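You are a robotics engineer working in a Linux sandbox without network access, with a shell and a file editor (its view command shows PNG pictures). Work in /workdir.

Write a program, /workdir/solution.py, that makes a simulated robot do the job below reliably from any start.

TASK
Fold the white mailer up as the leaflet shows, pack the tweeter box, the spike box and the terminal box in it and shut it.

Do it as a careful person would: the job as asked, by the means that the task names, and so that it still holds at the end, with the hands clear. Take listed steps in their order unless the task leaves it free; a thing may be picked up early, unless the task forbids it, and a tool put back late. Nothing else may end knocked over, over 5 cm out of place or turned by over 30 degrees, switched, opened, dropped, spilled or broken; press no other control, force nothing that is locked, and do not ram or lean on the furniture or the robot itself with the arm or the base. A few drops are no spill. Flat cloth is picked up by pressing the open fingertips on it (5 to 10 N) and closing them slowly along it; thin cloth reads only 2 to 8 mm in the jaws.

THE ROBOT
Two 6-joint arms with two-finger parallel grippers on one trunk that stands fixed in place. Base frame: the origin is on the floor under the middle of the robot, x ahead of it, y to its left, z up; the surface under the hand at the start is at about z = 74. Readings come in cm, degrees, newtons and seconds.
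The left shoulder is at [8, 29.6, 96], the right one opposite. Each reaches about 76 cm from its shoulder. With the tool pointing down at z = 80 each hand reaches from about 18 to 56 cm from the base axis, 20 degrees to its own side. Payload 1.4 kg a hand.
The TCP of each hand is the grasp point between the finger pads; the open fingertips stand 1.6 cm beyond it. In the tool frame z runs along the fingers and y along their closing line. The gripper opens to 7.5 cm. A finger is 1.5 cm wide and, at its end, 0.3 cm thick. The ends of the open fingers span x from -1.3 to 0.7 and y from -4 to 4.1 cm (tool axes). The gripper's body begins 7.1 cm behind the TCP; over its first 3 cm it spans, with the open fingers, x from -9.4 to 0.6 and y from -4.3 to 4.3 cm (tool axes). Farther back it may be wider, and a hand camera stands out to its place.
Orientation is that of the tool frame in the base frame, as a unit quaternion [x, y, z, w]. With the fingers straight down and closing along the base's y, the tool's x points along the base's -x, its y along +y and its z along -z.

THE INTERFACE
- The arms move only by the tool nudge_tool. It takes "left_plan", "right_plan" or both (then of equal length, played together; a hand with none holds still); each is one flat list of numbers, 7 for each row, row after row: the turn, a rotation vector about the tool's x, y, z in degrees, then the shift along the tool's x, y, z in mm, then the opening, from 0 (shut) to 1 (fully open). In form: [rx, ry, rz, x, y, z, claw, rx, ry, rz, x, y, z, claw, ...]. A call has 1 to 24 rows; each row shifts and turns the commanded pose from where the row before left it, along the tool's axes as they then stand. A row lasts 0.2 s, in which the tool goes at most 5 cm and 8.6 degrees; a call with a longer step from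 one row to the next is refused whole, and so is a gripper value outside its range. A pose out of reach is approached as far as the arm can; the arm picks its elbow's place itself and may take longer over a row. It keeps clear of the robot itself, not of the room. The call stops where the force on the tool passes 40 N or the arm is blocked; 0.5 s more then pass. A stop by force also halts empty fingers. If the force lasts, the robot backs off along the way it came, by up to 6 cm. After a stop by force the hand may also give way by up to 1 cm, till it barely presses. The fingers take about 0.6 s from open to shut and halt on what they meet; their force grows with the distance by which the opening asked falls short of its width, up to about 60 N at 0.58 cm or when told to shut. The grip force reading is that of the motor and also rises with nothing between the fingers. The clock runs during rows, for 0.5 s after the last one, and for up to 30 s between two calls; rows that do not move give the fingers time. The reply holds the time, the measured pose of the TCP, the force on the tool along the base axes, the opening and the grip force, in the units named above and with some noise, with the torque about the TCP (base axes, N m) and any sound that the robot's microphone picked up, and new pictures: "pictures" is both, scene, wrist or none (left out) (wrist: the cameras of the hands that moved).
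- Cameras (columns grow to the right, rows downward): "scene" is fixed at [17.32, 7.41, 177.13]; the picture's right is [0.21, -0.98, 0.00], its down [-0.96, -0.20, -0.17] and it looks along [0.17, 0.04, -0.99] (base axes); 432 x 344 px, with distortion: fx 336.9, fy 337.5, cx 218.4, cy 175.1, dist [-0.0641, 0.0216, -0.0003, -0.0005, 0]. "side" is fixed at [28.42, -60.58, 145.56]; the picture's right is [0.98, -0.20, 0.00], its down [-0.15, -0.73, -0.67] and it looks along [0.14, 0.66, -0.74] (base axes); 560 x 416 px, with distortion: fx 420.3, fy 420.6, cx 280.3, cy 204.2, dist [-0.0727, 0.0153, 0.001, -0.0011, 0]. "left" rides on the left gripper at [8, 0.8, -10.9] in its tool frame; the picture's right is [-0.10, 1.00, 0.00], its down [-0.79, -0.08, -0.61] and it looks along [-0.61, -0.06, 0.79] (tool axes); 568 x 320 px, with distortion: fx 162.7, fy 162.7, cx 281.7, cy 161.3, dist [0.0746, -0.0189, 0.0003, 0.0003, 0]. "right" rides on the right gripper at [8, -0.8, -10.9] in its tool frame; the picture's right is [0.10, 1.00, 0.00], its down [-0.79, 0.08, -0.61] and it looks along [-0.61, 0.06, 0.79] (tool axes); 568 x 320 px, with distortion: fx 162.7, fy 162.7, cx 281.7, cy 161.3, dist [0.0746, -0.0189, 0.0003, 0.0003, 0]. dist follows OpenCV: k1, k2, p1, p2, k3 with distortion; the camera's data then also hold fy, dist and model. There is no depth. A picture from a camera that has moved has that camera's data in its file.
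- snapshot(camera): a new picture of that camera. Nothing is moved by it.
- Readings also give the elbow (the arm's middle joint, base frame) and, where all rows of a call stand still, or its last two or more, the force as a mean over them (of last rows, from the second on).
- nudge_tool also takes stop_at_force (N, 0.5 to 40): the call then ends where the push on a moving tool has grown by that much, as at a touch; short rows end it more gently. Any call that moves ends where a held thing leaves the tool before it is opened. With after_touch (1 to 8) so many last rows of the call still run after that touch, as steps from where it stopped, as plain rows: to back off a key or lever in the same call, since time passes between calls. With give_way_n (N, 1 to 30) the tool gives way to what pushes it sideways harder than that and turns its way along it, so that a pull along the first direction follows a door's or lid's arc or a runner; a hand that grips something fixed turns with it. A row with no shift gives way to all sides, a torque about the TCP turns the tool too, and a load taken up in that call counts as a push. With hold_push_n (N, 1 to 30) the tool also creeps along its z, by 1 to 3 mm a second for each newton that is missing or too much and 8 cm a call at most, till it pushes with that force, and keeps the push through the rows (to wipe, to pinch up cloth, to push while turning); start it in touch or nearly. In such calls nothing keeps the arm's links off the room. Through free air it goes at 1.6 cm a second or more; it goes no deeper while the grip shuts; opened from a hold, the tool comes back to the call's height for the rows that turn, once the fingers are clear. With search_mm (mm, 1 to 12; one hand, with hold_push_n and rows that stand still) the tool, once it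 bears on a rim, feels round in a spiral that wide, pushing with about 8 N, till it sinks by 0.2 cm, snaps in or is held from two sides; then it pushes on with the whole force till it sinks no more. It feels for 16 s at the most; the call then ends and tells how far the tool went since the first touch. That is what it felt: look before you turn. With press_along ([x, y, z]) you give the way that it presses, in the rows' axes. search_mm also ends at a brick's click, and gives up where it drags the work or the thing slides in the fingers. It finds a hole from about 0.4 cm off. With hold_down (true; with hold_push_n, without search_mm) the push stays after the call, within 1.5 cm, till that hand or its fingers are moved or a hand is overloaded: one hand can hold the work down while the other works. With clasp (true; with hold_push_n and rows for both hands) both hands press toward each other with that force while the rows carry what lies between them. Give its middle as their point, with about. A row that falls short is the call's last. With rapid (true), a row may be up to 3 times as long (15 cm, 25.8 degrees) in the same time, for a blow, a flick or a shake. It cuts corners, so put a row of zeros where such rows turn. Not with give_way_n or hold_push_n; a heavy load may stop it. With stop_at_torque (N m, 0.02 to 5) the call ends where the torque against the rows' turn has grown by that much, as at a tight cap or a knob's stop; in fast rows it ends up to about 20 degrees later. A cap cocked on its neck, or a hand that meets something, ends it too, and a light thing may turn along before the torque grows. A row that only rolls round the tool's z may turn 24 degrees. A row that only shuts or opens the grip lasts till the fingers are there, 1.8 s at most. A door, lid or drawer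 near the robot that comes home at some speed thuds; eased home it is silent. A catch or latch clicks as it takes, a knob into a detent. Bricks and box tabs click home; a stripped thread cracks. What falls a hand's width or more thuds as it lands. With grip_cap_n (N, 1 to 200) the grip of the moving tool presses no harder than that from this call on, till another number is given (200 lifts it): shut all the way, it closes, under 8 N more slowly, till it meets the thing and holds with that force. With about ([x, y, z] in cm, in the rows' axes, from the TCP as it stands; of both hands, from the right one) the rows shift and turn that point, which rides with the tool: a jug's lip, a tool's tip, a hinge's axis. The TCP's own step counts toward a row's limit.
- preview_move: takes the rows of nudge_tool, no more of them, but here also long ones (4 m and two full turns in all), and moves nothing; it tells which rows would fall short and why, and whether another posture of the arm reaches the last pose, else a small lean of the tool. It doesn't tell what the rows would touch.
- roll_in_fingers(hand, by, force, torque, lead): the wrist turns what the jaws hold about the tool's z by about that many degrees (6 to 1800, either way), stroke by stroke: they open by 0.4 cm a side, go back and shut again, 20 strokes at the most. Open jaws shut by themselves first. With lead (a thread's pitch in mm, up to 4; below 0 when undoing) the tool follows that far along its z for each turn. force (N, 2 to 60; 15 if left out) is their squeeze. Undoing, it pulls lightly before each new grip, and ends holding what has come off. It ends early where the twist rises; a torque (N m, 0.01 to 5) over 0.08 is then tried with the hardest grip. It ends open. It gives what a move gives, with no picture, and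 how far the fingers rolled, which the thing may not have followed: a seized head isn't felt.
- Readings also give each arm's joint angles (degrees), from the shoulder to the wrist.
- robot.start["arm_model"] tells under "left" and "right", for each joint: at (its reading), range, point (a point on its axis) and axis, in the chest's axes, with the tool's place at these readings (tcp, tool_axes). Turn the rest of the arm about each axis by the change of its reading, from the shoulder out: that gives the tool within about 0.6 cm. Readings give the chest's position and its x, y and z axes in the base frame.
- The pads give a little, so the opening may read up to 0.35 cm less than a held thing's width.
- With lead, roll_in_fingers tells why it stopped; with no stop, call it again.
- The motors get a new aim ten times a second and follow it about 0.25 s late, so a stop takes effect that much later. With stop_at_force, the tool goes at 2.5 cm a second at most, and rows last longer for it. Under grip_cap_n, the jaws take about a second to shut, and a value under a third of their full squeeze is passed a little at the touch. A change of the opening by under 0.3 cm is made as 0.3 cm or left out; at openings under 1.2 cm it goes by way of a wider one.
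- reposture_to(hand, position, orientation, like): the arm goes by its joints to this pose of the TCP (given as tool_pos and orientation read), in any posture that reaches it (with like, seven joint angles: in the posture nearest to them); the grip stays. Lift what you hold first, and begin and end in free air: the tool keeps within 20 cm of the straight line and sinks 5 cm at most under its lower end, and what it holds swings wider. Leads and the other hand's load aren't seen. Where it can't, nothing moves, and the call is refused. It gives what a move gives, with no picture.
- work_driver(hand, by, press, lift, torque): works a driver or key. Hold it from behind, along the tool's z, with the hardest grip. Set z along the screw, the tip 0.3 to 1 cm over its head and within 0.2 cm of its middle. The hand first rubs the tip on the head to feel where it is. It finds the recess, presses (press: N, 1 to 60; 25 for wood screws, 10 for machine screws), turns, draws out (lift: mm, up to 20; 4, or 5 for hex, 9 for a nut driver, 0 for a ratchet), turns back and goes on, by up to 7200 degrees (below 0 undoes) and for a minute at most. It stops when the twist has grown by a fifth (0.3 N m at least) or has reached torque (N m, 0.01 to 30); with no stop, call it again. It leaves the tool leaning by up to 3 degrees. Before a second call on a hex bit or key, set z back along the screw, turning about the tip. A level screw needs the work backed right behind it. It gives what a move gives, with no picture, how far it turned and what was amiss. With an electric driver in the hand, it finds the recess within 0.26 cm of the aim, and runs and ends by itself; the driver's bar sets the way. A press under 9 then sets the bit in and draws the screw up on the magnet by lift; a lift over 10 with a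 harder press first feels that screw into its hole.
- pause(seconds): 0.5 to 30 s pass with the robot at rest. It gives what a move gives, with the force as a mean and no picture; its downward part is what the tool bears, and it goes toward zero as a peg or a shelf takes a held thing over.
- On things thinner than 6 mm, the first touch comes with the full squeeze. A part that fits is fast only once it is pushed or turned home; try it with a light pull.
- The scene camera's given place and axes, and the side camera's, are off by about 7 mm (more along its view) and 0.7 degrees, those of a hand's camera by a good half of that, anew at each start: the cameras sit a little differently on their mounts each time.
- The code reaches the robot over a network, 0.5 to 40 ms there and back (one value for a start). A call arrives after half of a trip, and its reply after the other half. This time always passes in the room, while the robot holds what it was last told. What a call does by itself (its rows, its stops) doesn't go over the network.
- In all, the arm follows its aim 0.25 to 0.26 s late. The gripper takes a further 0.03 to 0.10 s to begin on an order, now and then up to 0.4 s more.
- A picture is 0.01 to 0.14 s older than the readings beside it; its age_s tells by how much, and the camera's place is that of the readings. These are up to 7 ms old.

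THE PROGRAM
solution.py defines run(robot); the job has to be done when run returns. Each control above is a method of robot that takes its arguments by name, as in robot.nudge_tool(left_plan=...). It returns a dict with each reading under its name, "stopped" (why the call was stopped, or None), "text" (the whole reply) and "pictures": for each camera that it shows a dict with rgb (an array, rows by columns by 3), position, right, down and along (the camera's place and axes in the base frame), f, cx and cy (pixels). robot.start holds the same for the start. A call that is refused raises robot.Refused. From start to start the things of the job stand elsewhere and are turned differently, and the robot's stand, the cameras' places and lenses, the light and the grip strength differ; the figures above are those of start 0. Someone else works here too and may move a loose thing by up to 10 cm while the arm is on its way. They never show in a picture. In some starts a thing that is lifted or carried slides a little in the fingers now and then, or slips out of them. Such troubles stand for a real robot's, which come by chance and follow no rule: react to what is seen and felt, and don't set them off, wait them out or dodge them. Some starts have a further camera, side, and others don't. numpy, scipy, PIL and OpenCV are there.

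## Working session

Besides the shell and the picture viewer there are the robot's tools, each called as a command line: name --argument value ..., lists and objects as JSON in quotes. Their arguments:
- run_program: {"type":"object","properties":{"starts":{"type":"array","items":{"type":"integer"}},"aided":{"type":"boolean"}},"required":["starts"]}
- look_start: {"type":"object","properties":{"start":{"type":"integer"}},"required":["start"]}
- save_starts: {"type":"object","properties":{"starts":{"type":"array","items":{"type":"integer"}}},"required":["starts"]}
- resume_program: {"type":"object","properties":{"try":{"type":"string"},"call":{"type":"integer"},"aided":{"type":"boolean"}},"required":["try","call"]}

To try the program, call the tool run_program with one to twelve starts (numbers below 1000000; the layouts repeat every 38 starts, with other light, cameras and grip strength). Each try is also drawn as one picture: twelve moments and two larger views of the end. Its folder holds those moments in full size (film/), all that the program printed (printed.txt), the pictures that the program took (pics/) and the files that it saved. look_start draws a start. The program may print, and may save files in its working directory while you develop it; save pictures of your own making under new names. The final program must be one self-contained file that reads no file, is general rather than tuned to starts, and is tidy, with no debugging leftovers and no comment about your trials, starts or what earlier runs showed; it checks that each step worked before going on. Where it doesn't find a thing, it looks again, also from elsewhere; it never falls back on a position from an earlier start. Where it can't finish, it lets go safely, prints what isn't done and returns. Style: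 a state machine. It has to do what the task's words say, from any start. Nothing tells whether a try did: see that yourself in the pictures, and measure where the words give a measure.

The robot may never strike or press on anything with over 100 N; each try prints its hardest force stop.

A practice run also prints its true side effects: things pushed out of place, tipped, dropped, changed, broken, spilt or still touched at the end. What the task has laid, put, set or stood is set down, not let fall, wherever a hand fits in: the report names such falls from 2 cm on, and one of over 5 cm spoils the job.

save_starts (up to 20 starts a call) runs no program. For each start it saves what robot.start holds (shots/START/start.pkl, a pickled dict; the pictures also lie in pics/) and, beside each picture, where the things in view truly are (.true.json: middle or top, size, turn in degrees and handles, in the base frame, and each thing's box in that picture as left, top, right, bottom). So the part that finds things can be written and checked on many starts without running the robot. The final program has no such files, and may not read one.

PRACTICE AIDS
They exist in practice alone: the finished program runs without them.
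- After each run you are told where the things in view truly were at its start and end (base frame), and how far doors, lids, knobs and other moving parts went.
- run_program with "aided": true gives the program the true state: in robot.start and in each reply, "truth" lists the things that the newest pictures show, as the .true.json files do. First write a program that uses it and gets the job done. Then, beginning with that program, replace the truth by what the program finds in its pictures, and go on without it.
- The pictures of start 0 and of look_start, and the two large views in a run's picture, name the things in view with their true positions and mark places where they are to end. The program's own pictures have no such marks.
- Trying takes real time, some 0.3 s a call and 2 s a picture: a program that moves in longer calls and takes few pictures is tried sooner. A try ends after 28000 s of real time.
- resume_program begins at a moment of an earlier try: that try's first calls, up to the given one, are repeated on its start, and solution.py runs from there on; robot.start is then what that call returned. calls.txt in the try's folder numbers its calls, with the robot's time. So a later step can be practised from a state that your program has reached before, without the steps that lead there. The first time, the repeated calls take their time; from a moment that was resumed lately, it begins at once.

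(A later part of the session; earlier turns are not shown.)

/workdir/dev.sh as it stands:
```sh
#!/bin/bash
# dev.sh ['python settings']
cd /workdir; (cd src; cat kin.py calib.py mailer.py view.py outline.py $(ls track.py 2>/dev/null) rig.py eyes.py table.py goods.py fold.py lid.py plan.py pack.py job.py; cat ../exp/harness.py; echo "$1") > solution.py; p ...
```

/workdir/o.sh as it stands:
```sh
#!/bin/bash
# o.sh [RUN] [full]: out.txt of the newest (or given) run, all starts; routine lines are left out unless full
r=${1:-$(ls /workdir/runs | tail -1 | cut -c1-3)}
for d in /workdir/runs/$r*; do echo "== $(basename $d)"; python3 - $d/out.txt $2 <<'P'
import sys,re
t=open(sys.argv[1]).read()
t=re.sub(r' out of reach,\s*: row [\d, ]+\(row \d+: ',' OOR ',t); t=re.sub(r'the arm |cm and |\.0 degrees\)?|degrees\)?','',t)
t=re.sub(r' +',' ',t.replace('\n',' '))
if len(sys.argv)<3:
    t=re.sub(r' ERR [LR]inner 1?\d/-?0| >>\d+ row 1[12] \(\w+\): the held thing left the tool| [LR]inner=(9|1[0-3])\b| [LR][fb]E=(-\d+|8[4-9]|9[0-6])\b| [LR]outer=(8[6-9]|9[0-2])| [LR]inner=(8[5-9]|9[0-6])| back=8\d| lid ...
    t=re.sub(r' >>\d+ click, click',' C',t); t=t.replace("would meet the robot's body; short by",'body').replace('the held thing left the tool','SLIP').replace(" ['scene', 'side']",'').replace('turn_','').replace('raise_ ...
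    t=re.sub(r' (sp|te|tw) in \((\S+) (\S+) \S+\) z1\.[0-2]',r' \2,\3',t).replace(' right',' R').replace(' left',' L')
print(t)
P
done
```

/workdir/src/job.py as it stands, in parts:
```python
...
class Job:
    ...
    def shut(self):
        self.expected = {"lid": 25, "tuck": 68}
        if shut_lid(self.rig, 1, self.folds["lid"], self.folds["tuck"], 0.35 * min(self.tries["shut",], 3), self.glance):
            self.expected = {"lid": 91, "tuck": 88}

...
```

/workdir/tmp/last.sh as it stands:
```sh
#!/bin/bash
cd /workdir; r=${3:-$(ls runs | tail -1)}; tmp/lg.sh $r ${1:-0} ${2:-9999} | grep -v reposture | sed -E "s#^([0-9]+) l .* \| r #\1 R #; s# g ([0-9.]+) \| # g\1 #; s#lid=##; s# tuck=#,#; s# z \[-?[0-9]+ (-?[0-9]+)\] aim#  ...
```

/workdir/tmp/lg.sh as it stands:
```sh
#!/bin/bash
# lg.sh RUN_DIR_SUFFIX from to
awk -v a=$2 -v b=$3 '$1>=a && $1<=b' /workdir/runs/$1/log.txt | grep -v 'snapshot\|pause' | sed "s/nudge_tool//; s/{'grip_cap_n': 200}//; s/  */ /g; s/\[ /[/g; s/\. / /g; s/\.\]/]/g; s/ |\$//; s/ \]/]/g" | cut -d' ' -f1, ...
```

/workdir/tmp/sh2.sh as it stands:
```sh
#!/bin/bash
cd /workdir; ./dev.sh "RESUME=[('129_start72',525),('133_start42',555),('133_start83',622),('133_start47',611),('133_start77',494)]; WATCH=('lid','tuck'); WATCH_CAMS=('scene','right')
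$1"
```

resume_program --try "133_start42" --call 555 --aided true

```text
start 42: the program ran to its end; ended at 1019 s after 256 calls; force stops 0; side effects: none; picture: runs/140_start42/film.png
truly, at the start (base frame, cm): white mailer middle [30.3, 17.3, 74.1], turned -65.0 degrees; tweeter box middle [23.2, 47.1, 74.9], turned 83.0 degrees; white mailer inside top [30.7, 17.5, 74.3], turned -65.0 degrees; spike box middle [35.1, -18.5, 74.8], turned -5.0 degrees; terminal box middle [23.1, -18.0, 74.8], turned 125.0 degrees; white mailer left back ear middle [33.6, 32.8, 74.1], turned to 0.0 degrees (shut 90.0, open 0.0); white mailer left lid wing middle [42.5, 36.1, 74.1], turned to 0.0 degrees (shut 90.0, open 0.0); white mailer right front ear middle [27.1, 1.9, 74.1], turned to -0.0 degrees (shut 90.0, open 0.0); white mailer left outer wall middle [24.5, 30.1, 74.1], turned to -0.0 degrees (shut 90.0, open 0.0); white mailer back wall middle [39.0, 21.3, 74.1], turned to -0.0 degrees (shut 90.0, open 0.0); white mailer left wall top middle [22.8, 33.7, 74.1], turned to 0.0 degrees (shut 90.0, open 0.0); white mailer lid middle [47.5, 25.3, 74.1], turned to -0.0 degrees (shut 90.0, open 0.0); white mailer left inner wall middle [21.1, 37.2, 74.1], turned to 0.0 degrees (shut 90.0, open 0.0); white mailer right wall top middle [37.8, 1.0, 74.1], turned to 0.0 degrees (shut 90.0, open 0.0); white mailer right inner wall middle [39.5, -2.6, 74.1], turned to 0.0 degrees (shut 90.0, open 0.0); white mailer right outer wall middle [36.2, 4.6, 74.1], turned to -0.0 degrees (shut 90.0, open 0.0)
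truly, at the end (base frame, cm): white mailer middle [40.3, 0.5, 74.1], turned -88.0 degrees; tweeter box middle [40.4, 0.8, 75.2], turned 1.0 degrees; spike box middle [40.7, 6.5, 75.1], turned -1.0 degrees; terminal box middle [41.1, -5.1, 75.1], turned -178.0 degrees; white mailer left wall top middle [40.0, 10.5, 81.5], turned to 77.5 degrees (shut 90.0, open 0.0); white mailer right wall top middle [40.6, -9.6, 81.5], turned to 78.3 degrees (shut 90.0, open 0.0); white mailer left outer wall middle [40.0, 10.8, 77.8], turned to 89.7 degrees (shut 90.0, open 0.0); white mailer right outer wall middle [40.6, -9.9, 77.8], turned to 89.7 degrees (shut 90.0, open 0.0); white mailer left inner wall middle [40.0, 10.1, 78.0], turned to 101.8 degrees (shut 90.0, open 0.0); white mailer left lid wing middle [40.2, 9.6, 78.5], turned to 91.1 degrees (shut 90.0, open 0.0); red plug middle [38.9, -45.5, 74.7], turned -90.0 degrees; white mailer right inner wall middle [40.6, -9.2, 78.0], turned to 101.0 degrees (shut 90.0, open 0.0); white mailer right lid wing middle [40.7, -8.6, 78.5], turned to 92.9 degrees (shut 90.0, open 0.0); red plug middle [38.9, -50.3, 74.7], turned -90.0 degrees; red lead middle [26.4, -48.0, 74.3]; white mailer lid middle [40.3, 0.5, 81.2], turned to 91.3 degrees (shut 90.0, open 0.0)
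truly, parts that move: white mailer left back ear turns from 90 (shut) to 0 (open) degrees: 0 at the start, 0 to 0 on the way, 0 at the end; white mailer left lid wing turns from 90 (shut) to 0 (open) degrees: 0 at the start, 0 to 91.3 on the way, 91.1 at the end; white mailer right front ear turns from 90 (shut) to 0 (open) degrees: -0 at the start, -0 to -0 on the way, -0 at the end; white mailer left outer wall turns from 90 (shut) to 0 (open) degrees: -0 at the start, -0 to 89.7 on the way, 89.7 at the end; white mailer back wall turns from 90 (shut) to 0 (open) degrees: -0 at the start, -0 to 91.1 on the way, 91 at the end; white mailer left wall top turns from 90 (shut) to 0 (open) degrees: 0 at the start, 0 to 78.7 on the way, 77.5 at the end; white mailer lid turns from 90 (shut) to 0 (open) degrees: -0 at the start, -11.2 to 91.3 on the way, 91.3 at the end; white mailer left inner wall turns from 90 (shut) to 0 (open) degrees: 0 at the start, 0 to 101.8 on the way, 101.8 at the end
DONE
```

```bash
cd /workdir && ./o.sh $(ls runs | tail -1 | cut -c1-3) full; tmp/last.sh 630 | cut -c1-100| awk 'NR<22 || NR%2==0'
```

```text
== 140_start42
#555 shut G 43,113(42,112)/40,114 M(0.1 -0.0 0) G 49,115(48,113)/47,115 M(0.1 -0.0 0) lid=26 tuck=68 #637 shut G 48,103(47,101)/46,103 M(0.1 -0.1 -1) G 45,111(45,110)/44,111 M(0.1 -0.1 -0) #701 shut G 46,99(47,99)/46,98 M(0.0 -0.0 0) G 48,105(47,105)/46,105 M(0.0 -0.0 0) G 48,109(45,111)/46,108 M(0.1 0.1 1) G 54,112(50,114)/52,112 M(0.1 0.1 1) lid=90 tuck=86 DONE t=1018 real 424 
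631 l [-3.9 19.4] t10 [-3.9 19.4] F [2 1] g0.0 ?,69
638 l [7.8 4.7] t-8 [7.8 4.5] F [-1 0] g0.0 25 ?
641 l [6.7 4.1] t-8 [6.8 4.5] F [4 -1] g0.0 25 ?
644 r [-0.5 20.6] t4 [-0.2 20.7] F [-2 -1] g7.5 25,69 a5.9 b3.5 d16.3
647 r [-0.1 19.9] t4 [0.2 19.8] F [-2 -1] g7.5 25,69 a5.3 b3.2 d15.5
650 r [-0.5 17.9] t4 [-0.1 18] F [1 0] g7.5 26,70 a5.3 b2.2 d14.3
653 r [-1 16.4] t-0 [-0.6 16.4] F [-1 1] g7.5 30,74 a5.2 b2.7 d13.9
656 r [-0.9 14.8] t-5 [-0.3 14.7] F [-4 1] g7.5 33,84 a5.1 b4.1 d13.0
659 r [-1.2 13.5] t-7 [-0.6 13.2] F [-2 2] g7.0 36,92 a5.1 b4.9 d12.4
662 r [-1.8 13.4] t6 [-1.4 13.3] F [1 1] g5.3 39,103 a4.7 b3.6 d11.5
665 r [-1.7 13.1] t3 [-1.3 12.6] F [-3 3] g5.7 40,101 a4.7 b4.1 d11.6
668 r [-1.7 13] t3 [-1.3 12.3] F [-2 2] g5.7 40,101 a4.7 b4.2 d11.5
671 r [-1.7 12.1] t1 [-1.1 11.5] F [-2 3] g6.0 46,103 a4.4 b5.0 d11.4
677 r [-1.2 11.8] t1 [-0.5 11.4] F [-4 2] g5.9 44,111 a4.6 b5.5 d10.8
683 r [-1.2 13.5] t-8 [-0.5 13.3] F [-3 1] g7.0 34,94 a5.1 b5.0 d12.2
686 r [-1.2 13.5] t-8 [-0.5 13.3] F [-1 1] g7.5 34,93 a5.4 b5.2 d12.5
689 r [-1.3 22.9] t-6 [-1.2 23.4] F [-2 -1] g7.5 26,69 a8.0 b4.8 d19.1
692 r [-5.3 19.5] t10 [-5.2 19.4] F [2 0] g0.0 26 ?
695 l [-3.8 19.4] t10 [-4 19.4] F [2 0] g0.0 ?,69
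702 l [7.9 4.4] t-8 [7.8 4.5] F [-3 1] g0.0 26 ?
705 l [6.7 4.1] t-8 [6.8 4.5] F [3 -1] g0.0 26 ?
708 r [-0.5 20.3] t5 [-0.4 20.4] F [-2 0] g7.5 26,69 a5.7 b3.4 d16.0
714 r [-0.4 17.9] t5 [-0.3 17.8] F [0 0] g7.5 26,69 a5.2 b2.3 d14.2
720 r [-1 14.5] t-5 [-0.5 14.4] F [-3 1] g7.5 34,85 a5.0 b4.3 d12.9
726 r [-2.1 13.4] t7 [-1.9 13.2] F [0 1] g5.4 41,97 a4.6 b3.3 d12.0
732 r [-2 12.9] t3 [-1.8 12.1] F [-0 4] g5.7 43,96 a4.5 b4.0 d11.9
741 r [-1.6 12] t1 [-1 11.2] F [-3 3] g5.8 46,105 a4.2 b5.0 d11.2
750 r [-1.1 11.9] t0 [-0.1 11.3] F [-2 4] g5.8 46,107 a4.2 b5.3 d11.0
759 r [-1.3 11.1] t6 [0 10.9] F [1 3] g5.8 52,112 a4.2 b5.6 d10.7
768 r [-1.4 10.4] t11 [-0.6 10.1] F [0 2] g5.5 56,116 a4.2 b5.6 d10.4
774 r [-1.7 10] t12 [-1.6 8.9] F [-0 5] g5.5 59,116 a4.3 b5.6 d10.6
780 r [-2.2 9.3] t12 [-2.8 7.9] F [-2 5] g5.5 66,113 a3.7 b5.5 d11.0
786 r [-2.4 9] t11 [-3.4 7.6] F [-0 5] g5.5 69,112 a3.3 b5.4 d11.1
792 r [-3.1 8.2] t-10 [-4.5 7] F [3 7] g7.5 91,88 a2.0 b5.9 d13.0
799 r [-3.2 17.6] t-10 [-3.4 17.9] F [0 0] g7.5 91,88 a11.0 b11.2 d16.8
805 l [-4.1 19.3] t10 [-4.1 19.4] F [-2 -0] g0.0 ? ?
```

```bash
cd /workdir && sed -i 's/0.35 \* min(self.tries\["shut",\], 3)/0.35 * min(self.tries["shut",], 2)/' src/job.py && tmp/sh2.sh "STOP_AT=('slide',); DevJob.TRIES=3
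def MAIN(job):
    job.expected = {'lid': 53, 'tuck': 45}; job.state = 'x'
    global WATCH
    W = WATCH; WATCH = ()
    print(shut_lid(job.rig, 1, job.folds['lid'], job.folds['tuck'], 1.9, lambda h, x: {'lid': 45, 'tuck': 114}))
    job.expected = {'lid': 91, 'tuck': 88}; job.look(); WATCH = W
    job.run()"
```

```text
(no output)
```

resume_program --try "133_start42" --call 555 --aided true

```text
start 42: the program ran to its end; ended at 1106 s after 377 calls; force stops 0; side effects: none; picture: runs/141_start42/film.png
truly, at the start (base frame, cm): white mailer middle [30.3, 17.3, 74.1], turned -65.0 degrees; tweeter box middle [23.2, 47.1, 74.9], turned 83.0 degrees; white mailer inside top [30.7, 17.5, 74.3], turned -65.0 degrees; spike box middle [35.1, -18.5, 74.8], turned -5.0 degrees; terminal box middle [23.1, -18.0, 74.8], turned 125.0 degrees; white mailer left back ear middle [33.6, 32.8, 74.1], turned to 0.0 degrees (shut 90.0, open 0.0); white mailer left lid wing middle [42.5, 36.1, 74.1], turned to 0.0 degrees (shut 90.0, open 0.0); white mailer right front ear middle [27.1, 1.9, 74.1], turned to -0.0 degrees (shut 90.0, open 0.0); white mailer left outer wall middle [24.5, 30.1, 74.1], turned to -0.0 degrees (shut 90.0, open 0.0); white mailer back wall middle [39.0, 21.3, 74.1], turned to -0.0 degrees (shut 90.0, open 0.0); white mailer left wall top middle [22.8, 33.7, 74.1], turned to 0.0 degrees (shut 90.0, open 0.0); white mailer lid middle [47.5, 25.3, 74.1], turned to -0.0 degrees (shut 90.0, open 0.0); white mailer left inner wall middle [21.1, 37.2, 74.1], turned to 0.0 degrees (shut 90.0, open 0.0); white mailer right wall top middle [37.8, 1.0, 74.1], turned to 0.0 degrees (shut 90.0, open 0.0); white mailer right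 inner wall middle [39.5, -2.6, 74.1], turned to 0.0 degrees (shut 90.0, open 0.0); white mailer right outer wall middle [36.2, 4.6, 74.1], turned to -0.0 degrees (shut 90.0, open 0.0)
truly, at the end (base frame, cm): white mailer middle [42.3, 0.4, 74.1], turned -76.0 degrees; tweeter box middle [42.2, 0.8, 75.2], turned 13.0 degrees; white mailer inside top [42.7, 0.5, 74.3], turned -76.0 degrees; spike box middle [41.5, 6.7, 75.1], turned 11.0 degrees; terminal box middle [44.0, -5.0, 75.1], turned -167.0 degrees; white mailer left wall top middle [39.9, 10.1, 81.5], turned to 77.4 degrees (shut 90.0, open 0.0); white mailer left lid wing middle [39.6, 9.2, 82.4], turned to 90.9 degrees (shut 90.0, open 0.0); white mailer right lid wing middle [44.0, -8.5, 82.4], turned to 92.7 degrees (shut 90.0, open 0.0); white mailer right wall top middle [44.7, -9.3, 81.5], turned to 78.2 degrees (shut 90.0, open 0.0); white mailer left outer wall middle [39.8, 10.4, 77.8], turned to 89.8 degrees (shut 90.0, open 0.0); red plug middle [38.9, -45.5, 74.7], turned -90.0 degrees; white mailer left inner wall middle [40.0, 9.8, 78.0], turned to 101.9 degrees (shut 90.0, open 0.0); white mailer right outer wall middle [44.8, -9.6, 77.8], turned to 89.7 degrees (shut 90.0, open 0.0); white mailer tuck flap middle [35.5, -1.3, 87.5], turned to 41.1 degrees (shut 90.0, open 0.0); red plug middle [38.9, -50.3, 74.7], turned -90.0 degrees; red lead middle [26.4, -48.0, 74.3]
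truly, parts that move: white mailer left back ear turns from 90 (shut) to 0 (open) degrees: 0 at the start, 0 to 0 on the way, 0 at the end; white mailer left lid wing turns from 90 (shut) to 0 (open) degrees: 0 at the start, 0 to 91.3 on the way, 90.9 at the end; white mailer right front ear turns from 90 (shut) to 0 (open) degrees: -0 at the start, -0 to 89.6 on the way, 89.6 at the end; white mailer left outer wall turns from 90 (shut) to 0 (open) degrees: -0 at the start, -0 to 89.8 on the way, 89.8 at the end; white mailer back wall turns from 90 (shut) to 0 (open) degrees: -0 at the start, -0 to 91.1 on the way, 91 at the end; white mailer left wall top turns from 90 (shut) to 0 (open) degrees: 0 at the start, 0 to 78.7 on the way, 77.4 at the end; white mailer lid turns from 90 (shut) to 0 (open) degrees: -0 at the start, -11.2 to 87.2 on the way, 54.9 at the end; white mailer left inner wall turns from 90 (shut) to 0 (open) degrees: 0 at the start, 0 to 101.9 on the way, 101.9 at the end
GIVE UP shut failed again and again
```

```bash
cd /workdir && ./o.sh $(ls runs | tail -1 | cut -c1-3) full; tmp/last.sh 590 | cut -c1-100| awk 'NR<32 || NR%3==0'
```

```text
== 141_start42
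True lid=56 tuck=40 Lwing=109 moved (-0.1 -0.0 2) ERR Lwing 109/91 #587 shut G? 52,106(52,106)/74,53 M(0.2 0.3 0) G? 49,112(49,112)/74,53 M(0.3 0.4 1) G? 50,112(50,112)/74,53 M(0.3 0.4 1) moved (0.2 0.3 2) ERR Lwing 112/91 #697 shut G? 55,100(55,100)/72,55 M(0.1 0.3 1) G? 52,108(52,108)/73,55 M(0.2 0.6 2) G 60,93(49,111)/73,55 M(0.2 0.6 2) G? 45,119(45,119)/75,54 M(0.2 0.9 4) moved (0.2 0.7 5) ERR Lwing 112/91 #819 shut G? 54,101(54,101)/72,57 M(0.1 0.4 1) G? 53,107(53,107)/73,57 M(0.1 0.6 3) G? 48,112(48,112)/72,57 M(0.1 0.7 3) moved (0.1 0.6 3) ERR Lwing 112/91 GIVE UP shut failed again and again t=1106 real 606 
591 l [6.7 3.8] t-8 [6.8 4.5] F [2 -0] g0.0 54,41 M(0.2 0.0 -1)
594 r [-4.9 16.5] t5 [-4.6 16.6] F [-3 -0] g7.5 54,41 a5.6 b3.2 d16.9 M(0.2 0.0 -1)
597 r [-4.7 15.5] t5 [-4.4 15.8] F [-2 -1] g7.5 54,41 a5.2 b2.7 d16.2 M(0.2 0.0 -1)
600 r [-4.5 13.9] t5 [-4.5 14] F [-0 1] g7.5 54,45 a5.0 b2.5 d15.4 M(0.2 0.0 -1)
603 r [-4.7 11.7] t-0 [-4.6 11.7] F [-2 -0] g7.5 60,50 a4.9 b3.4 d15.0 M(0.2 0.0 -1)
606 r [-3.8 9.8] t-4 [-3.8 9.6] F [-2 1] g7.5 72,50 a2.8 b5.1 d13.7 M(0.2 0.0 -1)
609 r [-3.2 9] t-8 [-3 8.5] F [-3 2] g7.0 81,50 a1.2 b5.8 d12.6 M(0.2 -0.1 -1)
612 r [-3.1 8.8] t-8 [-2.8 8.2] F [-1 2] g7.0 83,50 a1.0 b5.9 d12.5 M(0.2 -0.1 -1)
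615 r [-4 9.7] t22 [-3.7 9.9] F [0 0] g5.5 80,52 a1.6 b4.0 d12.5 M(0.2 0.1 -1)
618 r [-3.9 9.8] t22 [-3.1 10.5] F [-1 -1] g5.5 80,52 a1.5 b4.2 d12.4 M(0.2 0.0 -1)
621 r [-3.7 10.3] t22 [-2.7 11] F [-1 0] g5.5 78,52 a1.3 b4.3 d12.2 M(0.2 0.1 -1)
624 r [-2.9 10.8] t15 [-1.5 11.4] F [-3 0] g5.8 75,53 a0.9 b5.0 d12.0 M(0.2 0.2 -0)
627 r [-2.8 10.8] t15 [-1.2 11.5] F [-4 1] g5.8 75,53 a0.8 b5.1 d11.9 M(0.2 0.2 -0)
630 r [-2.2 10.9] t7 [-0.2 11.6] F [-2 1] g5.8 74,53 a0.3 b5.6 d11.6 M(0.2 0.2 -0)
633 r [-1.9 11.1] t8 [0 11.7] F [-3 1] g5.8 74,53 a0.1 b5.8 d11.5 M(0.2 0.3 0)
639 r [-1.4 11.2] t7 [0.6 11.7] F [-6 1] g5.9 74,53 a0.3 b6.2 d11.2 M(0.3 0.4 1)
645 r [-1.4 11.2] t6 [0.9 11.7] F [-5 1] g5.9 74,53 a0.3 b6.2 d11.2 M(0.3 0.4 1)
651 r [-1.7 10.4] t9 [0.7 11.4] F [-1 2] g5.6 79,53 a0.4 b5.9 d11.1 M(0.3 0.5 1)
654 r [-1.7 10.3] t10 [0.5 11] F [-1 1] g5.6 80,53 a0.4 b5.9 d11.1 M(0.3 0.5 1)
657 r [-1.8 10.2] t10 [0.3 10.8] F [-2 3] g5.6 80,53 a0.3 b5.9 d11.2 M(0.3 0.5 1)
660 r [-2 9.3] t12 [-0.3 9.9] F [-1 1] g5.6 86,53 a0.3 b5.9 d11.2 M(0.3 0.5 1)
663 r [-2 9.3] t12 [-0.7 9.8] F [0 1] g5.6 86,53 a0.2 b5.8 d11.2 M(0.3 0.5 1)
666 r [-2.1 9.2] t12 [-1 9.6] F [0 0] g5.6 85,53 a0.1 b5.7 d11.3 M(0.3 0.5 1)
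669 r [-2.1 9.2] t12 [-1.3 9.5] F [0 -0] g5.6 85,53 a0.1 b5.6 d11.4 M(0.3 0.5 1)
672 r [-2.2 9.2] t12 [-1.6 9.3] F [-0 0] g5.6 85,53 a0.1 b5.6 d11.4 M(0.3 0.5 1)
675 r [-3.4 8.8] t-10 [-3.9 8.1] F [-1 2] g7.5 86,52 a2.4 b5.2 d13.7 M(0.3 0.5 1)
678 r [-3.5 8.7] t-11 [-4.5 7] F [2 8] g7.5 86,47 a2.4 b5.1 d13.7 M(0.3 0.5 1)
681 r [-3.7 8.4] t-11 [-6.8 4] F [0 18] g7.5 87,42 a2.6 b4.9 d14.0 M(0.3 0.5 1)
685 r [-3.5 18] t-11 [-3.7 18.4] F [1 -1] g7.5 55,42 a6.3 b4.3 d17.6 M(0.3 0.5 2)
688 r [-6.6 19.2] t10 [-6.5 19.4] F [-1 -1] g0.0 55,42 M(0.3 0.4 1)
691 l [-2.8 19.2] t10 [-2.9 19.4] F [0 0] g0.0 ?,42 M(0.3 0.4 2)
701 l [6.7 4.2] t-9 [6.8 4.5] F [1 -1] g0.0 54,42
710 r [-4.6 13.6] t5 [-4.5 13.8] F [-1 1] g7.5 55,45 a5.1 b2.5 d15.4
719 r [-3.4 8.8] t-8 [-3.1 8.3] F [-3 1] g7.0 84,50 a1.5 b5.4 d13.0
728 r [-4 10.1] t23 [-3.2 10.8] F [-1 -0] g5.5 77,54 a1.8 b3.8 d12.6
737 r [-2.6 11] t8 [-0.9 11.5] F [-3 1] g5.8 72,55 a1.0 b5.0 d12.0 M(0.1 0.3 0)
749 r [-1.8 11] t7 [0.4 11.6] F [-5 0] g5.8 73,55 a0.5 b5.4 d11.7 M(0.2 0.6 3)
764 r [-1.3 11] t5 [1.4 11.8] F [-6 1] g5.9 74,55 a0.1 b5.9 d11.4 M(0.2 0.7 3)
776 r [-1.2 10.3] t10 [1.1 11.2] F [-2 1] g5.6 80,54 a0.5 b6.0 d11.1 M(0.2 1.0 5)
785 r [-1.5 9.4] t12 [-0.4 9.9] F [0 0] g5.6 84,54 a0.2 b5.7 d11.3 M(0.2 1.0 5)
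794 r [-1.8 9.2] t11 [-1.5 9.2] F [0 1] g5.5 84,53 a0.2 b5.4 d11.6 M(0.2 1.0 5)
803 r [-3.4 8.4] t-11 [-6.5 4] F [1 18] g7.5 87,42 a2.7 b4.7 d14.1 M(0.2 0.9 5)
813 l [-2.3 19.4] t10 [-2.2 19.4] F [2 1] g0.0 ?,42 M(0.3 0.8 5)
826 r [-5.2 16.1] t5 [-4.7 16.4] F [-1 -0] g7.5 55,42 a5.9 b2.8 d17.1
835 r [-4.8 11.6] t-0 [-4.6 11.4] F [-2 -1] g7.5 60,50 a4.9 b3.3 d15.1
844 r [-4.3 9.9] t23 [-4 10] F [1 0] g5.6 78,51 a2.2 b3.5 d13.0
853 r [-3.3 10.5] t15 [-1.9 11.2] F [-5 1] g5.6 74,56 a1.6 b4.2 d12.4 M(0.0 0.3 1)
862 r [-2.3 11.1] t8 [-0.6 11.7] F [-3 1] g5.9 72,57 a0.9 b5.2 d11.9 M(0.1 0.4 1)
874 r [-1.9 10.9] t8 [0.6 11.9] F [-5 2] g5.9 73,57 a0.6 b5.4 d11.8 M(0.1 0.6 3)
889 r [-1.8 10.4] t10 [0.3 11.2] F [-0 0] g5.6 79,57 a0.1 b5.5 d11.5 M(0.1 0.8 3)
898 r [-2.2 9.3] t12 [-1.1 9.9] F [-1 1] g5.6 84,55 a0.4 b5.3 d11.7 M(0.1 0.8 3)
907 r [-2.5 9.2] t11 [-2.2 9.3] F [-1 0] g5.6 82,55 a0.8 b4.9 d12.0 M(0.1 0.8 3)
916 r [-3.9 8.4] t-11 [-7.1 4] F [0 17] g7.5 87,42 a3.1 b4.4 d14.4 M(0.1 0.8 3)
926 l [-0.6 19.4] t10 [-0.6 19.4] F [-1 -0] g0.0 ?,41 M(0.1 0.7 3)
```

```bash
cd /workdir; wc -l src/*.py; cat src/job.py
```

```text
    82 src/calib.py
    71 src/eyes.py
   284 src/fold.py
    69 src/goods.py
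   356 src/job.py
   176 src/kin.py
   192 src/lid.py
    62 src/mailer.py
   142 src/outline.py
   209 src/pack.py
    99 src/plan.py
   243 src/rig.py
    54 src/table.py
   214 src/track.py
   107 src/view.py
  2360 total


ANYWHERE = (15, 65), (-30, 35), np.arange(0, 360, 4)
TRAY = grid(np.arange(-8.5, 8.6, 0.5), np.arange(-5, 5.1, 0.5), CARD)
SHUT = 86.5
LOOKOUTS = [ASIDE, gazing(40, 36, 98, 0, 0, 0), gazing(33, 20, 103, 20, 20, 0), gazing(26, 48, 95, -120, 20, 60)]


class GiveUp(Exception):
    """The job cannot be finished."""


def squared_by(side):
    """The folds that a locked side wall holds square."""
    return dict.fromkeys([*(f"{side} {part}" for part in ("outer", "inner", "front ear", "back ear")), *WALLS.values()], 90.0)


class Job:
    """A state machine: after each step the cameras look again, and what they show decides the next state."""
    TRIES = 6

    def __init__(self, robot):
        self.rig = Rig(robot)
        self.eyes = Eyes(self.rig)
        self.plan, self.pose = None, None
        self.folds, self.expected, self.loose = dict.fromkeys(FOLDS, 0.0), {}, set()
        self.boxes, self.packed, self.held, self.sighted = {}, set(), None, None
        self.felt, self.clicked, self.locked = Counter(), set(), set()
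        self.tries, self.troubles = Counter(), 0

    def run(self):
        while state := self.next_state():
            name, *arguments = state
            key = (name, *(a for a in arguments if isinstance(a, (str, int))))
            self.tries[key] += 1
            if self.tries[key] > self.TRIES:
                raise GiveUp(f"{name.replace('_', ' ')} failed again and again")
            self.enter(name, arguments)

    def enter(self, name, arguments):
        try:
            getattr(self, name)(*arguments)
            self.troubles = 0
        except (Trouble, self.rig.robot.Refused) as trouble:
            print(f"{name.replace('_', ' ')}: {trouble}")
            self.troubles += 1
            self.recover()
        if self.plan:
            self.look()

    def next_state(self):
        folds = self.folds
        if not self.plan:
            return ("survey",)
        for name in (n for n in GOODS if n not in self.packed and n not in self.boxes and not self.tries["seek", n]):
            return ("seek", name)
        if min(folds["front"], folds["back"]) < 72 and not self.locked:
            slack = 2.5 + 0.5 * self.tries["turn_blank",]
            if max(folds["front"], folds["back"]) < 10 and not self.lies_at(self.plan.across, slack, 2.5 * slack):
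                return self.clearing("turning") or ("turn_blank",)
            return self.clearing("walls") or (("raise_front",) if folds["front"] < 10 else ("raise_back",) if self.tuck_height() < 1.6
                                              else ("stand_back",) if folds["back"] < 72 else ("stand_front",))
        slack = 1.8 + 0.3 * self.tries["slide",]
        if folds["lid"] < 10 and not self.lies_at(self.plan.facing, slack, 2.2 * slack):
            return self.clearing("sliding") or ("slide",)
        for side in (s for s in HANDS[::-1] if s not in self.locked):
            if self.stands(side):
                return ("press_side", side)
            if min(folds[f"{side} {wall} ear"] for wall in WALLS.values()) < 65:
                return self.clearing("sides") or ("turn_ears", side)
        for side in (s for s in HANDS[::-1] if s not in self.locked):
            return self.clearing("sides") or ("roll_side", side)
        for name in (n for n in GOODS if n not in self.packed):
            return ("seek", name) if name not in self.boxes else self.clearing("packing") or ("pack", name)
        if folds["lid"] > 61:
            return None if folds["lid"] > SHUT else ("press_shut",)
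        if folds["tuck"] < 45 and max(folds["left wing"], folds["right wing"]) < 45:
            return ("bend_tuck",)
        for side in (s for s in HANDS if folds[f"{s} wing"] < 85 and folds["lid"] < 10):
            return ("turn_wing", side)
        return ("shut",)

    # What is known of the table

    def lies_at(self, goal, distance, angle):
        return (np.array(gap(self.pose, goal)) < (distance, angle)).all()

    def tuck_height(self):
        return apply(panel_frames(self.folds)["tuck"], [0, 31.3, 0])[2]

    def stands(self, side):
        return self.folds[f"{side} outer"] > 80

    def bench(self):
        return Bench(self.rig, self.plan.table, placed(self.pose, self.folds), self.boxes, min(self.troubles, 3))

    def clearing(self, stage):
        bench, (now, later) = self.bench(), self.plan.needs(stage, self.pose)
        for name in self.boxes:
            move = self.tries["park", name] + self.tries["draw", name] < 6 and bench.clearing(name, now, later, stage == "packing")
            if move:
                return move[0], name, move[1:]
        return None

    def look(self):
        """Finds the mailer and the loose boxes anew, if need be with the hands elsewhere."""
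        for lookout in [None, REST, *LOOKOUTS[1:3]]:
            if lookout is not None:
                self.look_from(lookout)
            views = self.eyes.look(*self.eyes.fixed, *HANDS)
            if self.follow_mailer(views, self.loose, False) or self.follow_mailer(views, self.loose, True):
                break
        else:
            raise GiveUp("the mailer is not to be seen lying on the table")
        if lookout is not None:
            self.look_from(REST)
        for side in self.clicked - self.locked:
            if self.stands(side):
                self.locked.add(side)
                self.loose -= set(squared_by(side))
                self.folds.update(squared_by(side))
        self.clicked = set()
        self.follow_boxes(views)

    def look_from(self, lookout):
        try:
            self.rig.travel({hand: inverse(self.rig.work) @ mirrored(lookout, hand) for hand in HANDS}, 0)
        except Trouble:
            self.recover()

    def follow_mailer(self, views, loose, wide):
        """Takes the mailer's pose and folds from the views; tells whether they show it well enough."""
        views = [view for view in views if view.camera != "side"]
        guess = self.pose if self.loose or self.expected else search_blank(views, *ANYWHERE)
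        pose, folds, quality = Tracker(views).track(guess, self.folds, self.expected, loose, wide)
        if quality < 0.13:
            return False
        self.rig.work = self.pose = pose
        self.folds, self.loose, self.expected = folds, self.loose | set(self.expected), {}
        return True

    def glance(self, hand, held):
        """Given the angles at which a hand holds lid and tuck for each way that its place may be off, finds the true ones."""
        tracker = Tracker(self.eyes.look("scene", hand))
        pose, guess = tracker.likeliest([(self.pose @ frame(p=off * Y), {**self.folds, "lid": lid, "tuck": tuck})
                                         for off, (lid, tuck) in held.items()])
        _, folds, quality = tracker.track(pose, guess, {}, ("lid", "tuck"), False)
        return folds if quality > 0.07 and abs(folds["tuck"] - guess["tuck"]) < 14 else dict(zip(("lid", "tuck"), held[min(held, key=abs)]))

    def follow_boxes(self, views):
        """Seeks each box that is not packed: in the tray, once that is made, and on the table."""
        bench, table = self.bench(), self.plan.table
        for name in (name for name in GOODS if name not in self.packed and name != self.sighted):
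            if len(self.locked) == 2 and spot_box(views, bench.frames, name, apply(self.pose, TRAY))[1] > 0.03:
                self.packed.add(name)
                self.boxes.pop(name, None)
            elif (found := find_box(views, bench.frames, name, CELLS, (table.inside > 0) & (table.room > 0))) is not None:
                self.boxes[name] = bench.laid(name, found)
        self.sighted = None

    def undone(self):
        steps = {"folding the tray": len(self.locked) == 2, **{f"packing the {name}": name in self.packed for name in GOODS},
                 "shutting the lid": self.folds["lid"] > SHUT}
        return [step for step, done in steps.items() if not done]

    def sight_box(self, hand, name):
        """From above a box, looks until it lies still; gives its pose, turned as near as may be to the known one."""
        known, last = self.boxes[name], None
        for _ in range(5):
            around = known[:3, 3] + grid(np.arange(-12, 12.1, 0.75), np.arange(-12, 12.1, 0.75), 0)
            found = find_box(self.eyes.look(hand), placed(self.pose, self.folds), name, around)
            if found is None:
                del self.boxes[name]
                raise Trouble(f"the {name} is not where it was")
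            found = min((found @ frame(turn(Z, a)) for a in like_turns(name)), key=lambda pose: gap(pose, known)[1])
            if last is not None and gap(found, last)[0] < 0.35:
                self.boxes[name] = found
                if gap(found, known)[0] < 2 and gap(found, known)[1] < 12:
                    return found
                self.sighted = name
                break
            last = found
        raise Trouble(f"the {name} has moved")

    def recover(self):
        """Sets down what is held, lets go, and takes both hands up and out of the way."""
        rig = self.rig
        rig.work = np.eye(4)
        try:
            if self.held and holds(rig, *self.held[:2]):
                hand, name, T = self.held
                rig.travel({hand: [shifted(rig.pose(hand), z=3), shifted(T, z=10), shifted(T, z=3)]})
                set_down(rig, hand, name, T, JAWS)
            self.held = None
            for hand in sorted(HANDS, key=lambda hand: -rig.tip(hand)[2]):
                if gap(rig.pose(hand), mirrored(REST, hand))[0] > 3 or rig.arms[hand].opening > 0.5:
                    with suppress(Trouble):
                        let_go(rig, hand)
            rest(rig, *HANDS)
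        except (Trouble, rig.robot.Refused) as trouble:
            print(f"letting go: {trouble}")

    # The states

    def survey(self):
        rig, eyes = self.rig, self.eyes
        rig.travel({hand: mirrored(ASIDE, hand) for hand in HANDS}, 0)
        fixed, close = eyes.look(*eyes.fixed), []
        blank = search_blank(fixed, *ANYWHERE)
        blank = fit_mailer(fixed[:1], blank, {}, {}, (8, 4, 3))[0]
        for T in CALIBRATION_POSES:
            rig.travel({hand: mirrored(T, hand) for hand in HANDS})
            close += eyes.look(*HANDS)
        rest(rig, *HANDS)
        self.pose = eyes.calibrate(close, fixed, blank)
        self.plan = Plan(Table(fixed + close, self.pose))
        self.follow_boxes(fixed + close)

    def seek(self, name):
        for T in LOOKOUTS:
            self.look_from(T)
            self.follow_boxes(self.eyes.look(*self.eyes.fixed, *HANDS))
            if name in self.boxes:
                self.tries["seek", name] = 0
                break
        rest(self.rig, *HANDS)

    def pick_up(self, hand, name, grip):
        self.rig.work = np.eye(4)
        self.rig.travel({hand: way_down(self.rig, hand, self.boxes[name] @ grip)}, JAWS)
        T = self.sight_box(hand, name) @ grip
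        self.held = hand, name, T
        return take(self.rig, hand, name, T)

    def park(self, name, move):
        hand, grip, put = move
        put = shifted(put, z=self.pick_up(hand, name, grip))
        self.rig.travel({hand: self.bench().carrying(hand, self.held[2], put)})
        set_down(self.rig, hand, name, put, JAWS)
        self.held, self.boxes[name] = None, put @ inverse(grip)
        lift_off(self.rig, hand, 6)
        rest(self.rig, hand)

    def draw(self, name, move):
        self.rig.work = np.eye(4)
        hand, way = move
        del self.boxes[name]
        slide_fingers(self.rig, {hand: (way, [0 * Z] * len(way))})

    def turn_blank(self):
        self.rig.work = np.eye(4)
        slide_fingers(self.rig, squeezing(self.bench(), self.plan.drags(self.pose)))

    def raise_front(self):
        self.expected = {"front": 18}
        self.felt["front"] = pry_front(self.rig)

    def raise_back(self):
        self.expected = {"back": 5, "lid": 10}
        self.felt["back"] = pry_back(self.rig)

    def stand_back(self):
        self.expected = {"back": 85, "lid": -17}
        fold_back(self.rig, self.felt["back"], self.folds["back"] > 45)
        self.folds.update({f"{side} back ear": -36.0 for side in SIDES})

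    def stand_front(self):
        self.expected = {"front": 88}
        fold_front(self.rig, self.felt["front"])
        self.folds.update({f"{side} front ear": -36.0 for side in SIDES})

    def slide(self):
        self.loose |= {name for name in FOLDS if name.endswith("ear") and name.split()[0] not in self.locked}
        slide_by_front_wall(self.rig, self.folds["front"], self.plan.facing)
        self.pose = self.plan.facing

    def turn_ears(self, side):
        hold_for_side(self.rig, SIDES[side], 1)
        for e, wall in WALLS.items():
            if self.folds[f"{side} {wall} ear"] < 65:
                self.expected[f"{side} {wall} ear"] = 88
                fold_ear(self.rig, SIDES[side], e)
        rest(self.rig, side)
        leave_the_tray(self.rig, SIDES[side])

    def roll_side(self, side):
        rig, s, inner = self.rig, SIDES[side], f"{side} inner"
        hold_for_side(rig, s)
        if self.folds[inner] < 6:
            self.expected = {inner: 12}
            self.felt[side] = pry_side(rig, s)
            rest(rig, side)
            self.follow_mailer(self.eyes.look("scene", side), (), False)
        if self.folds[inner] >= 6:
            self.expected = squared_by(side)
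            with self.listening(side):
                roll_side(rig, s, self.felt[side], self.folds[f"{side} outer"] > 30)
                lock_side(rig, s, self.felt[side])
        leave_the_tray(rig, s)

    def press_side(self, side):
        rig, s = self.rig, SIDES[side]
        hold_for_side(rig, s)
        with self.listening(side):
            straddle_side(rig, s)
            lock_side(rig, s, self.felt[side])
        if self.tries["press_side", side] > 1:
            self.clicked.add(side)
        leave_the_tray(rig, s)

    @contextmanager
    def listening(self, side):
        clicks = self.rig.clicks
        try:
            yield
        finally:
            if self.rig.clicks > clicks:
                self.clicked.add(side)

    def pack(self, name):
        rig, choice = self.rig, self.bench().packing_grip(name, self.boxes[name])
        if not choice:
            raise Trouble(f"no hand can take the {name}")
        hand, grip = choice
        high, lean = self.pick_up(hand, name, grip), math.degrees(math.acos(-grip[2, 2]))
        rig.travel({hand: self.bench().carrying(hand, self.held[2], self.pose @ shifted(beside_the_tray(SIDES[hand], lean), z=-3))})
        rig.work = self.pose
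        put_in_the_tray(rig, hand, name, lean, high)
        self.held = None

    def bend_tuck(self):
        self.expected = {"tuck": 56}
        crease_tuck(self.rig, 1, self.folds["lid"])

    def turn_wing(self, side):
        self.expected = {f"{side} wing": 95, "lid": -13}
        fold_wing(self.rig, SIDES[side], self.folds["lid"])

    def shut(self):
        self.expected = {"lid": 25, "tuck": 68}
        if shut_lid(self.rig, 1, self.folds["lid"], self.folds["tuck"], 0.35 * min(self.tries["shut",], 2), self.glance):
            self.expected = {"lid": 91, "tuck": 88}

    def press_shut(self):
        self.expected = {"lid": 91, "tuck": 88}
        press_lid(self.rig, 1, self.folds["lid"])


def run(robot):
    job = Job(robot)
    try:
        job.run()
        print("The mailer is folded, packed and shut.")
    except (GiveUp, robot.Refused) as reason:
        job.recover()
        print(f"Stopped, because {reason}. Not done: {', '.join(job.undone())}.")
```

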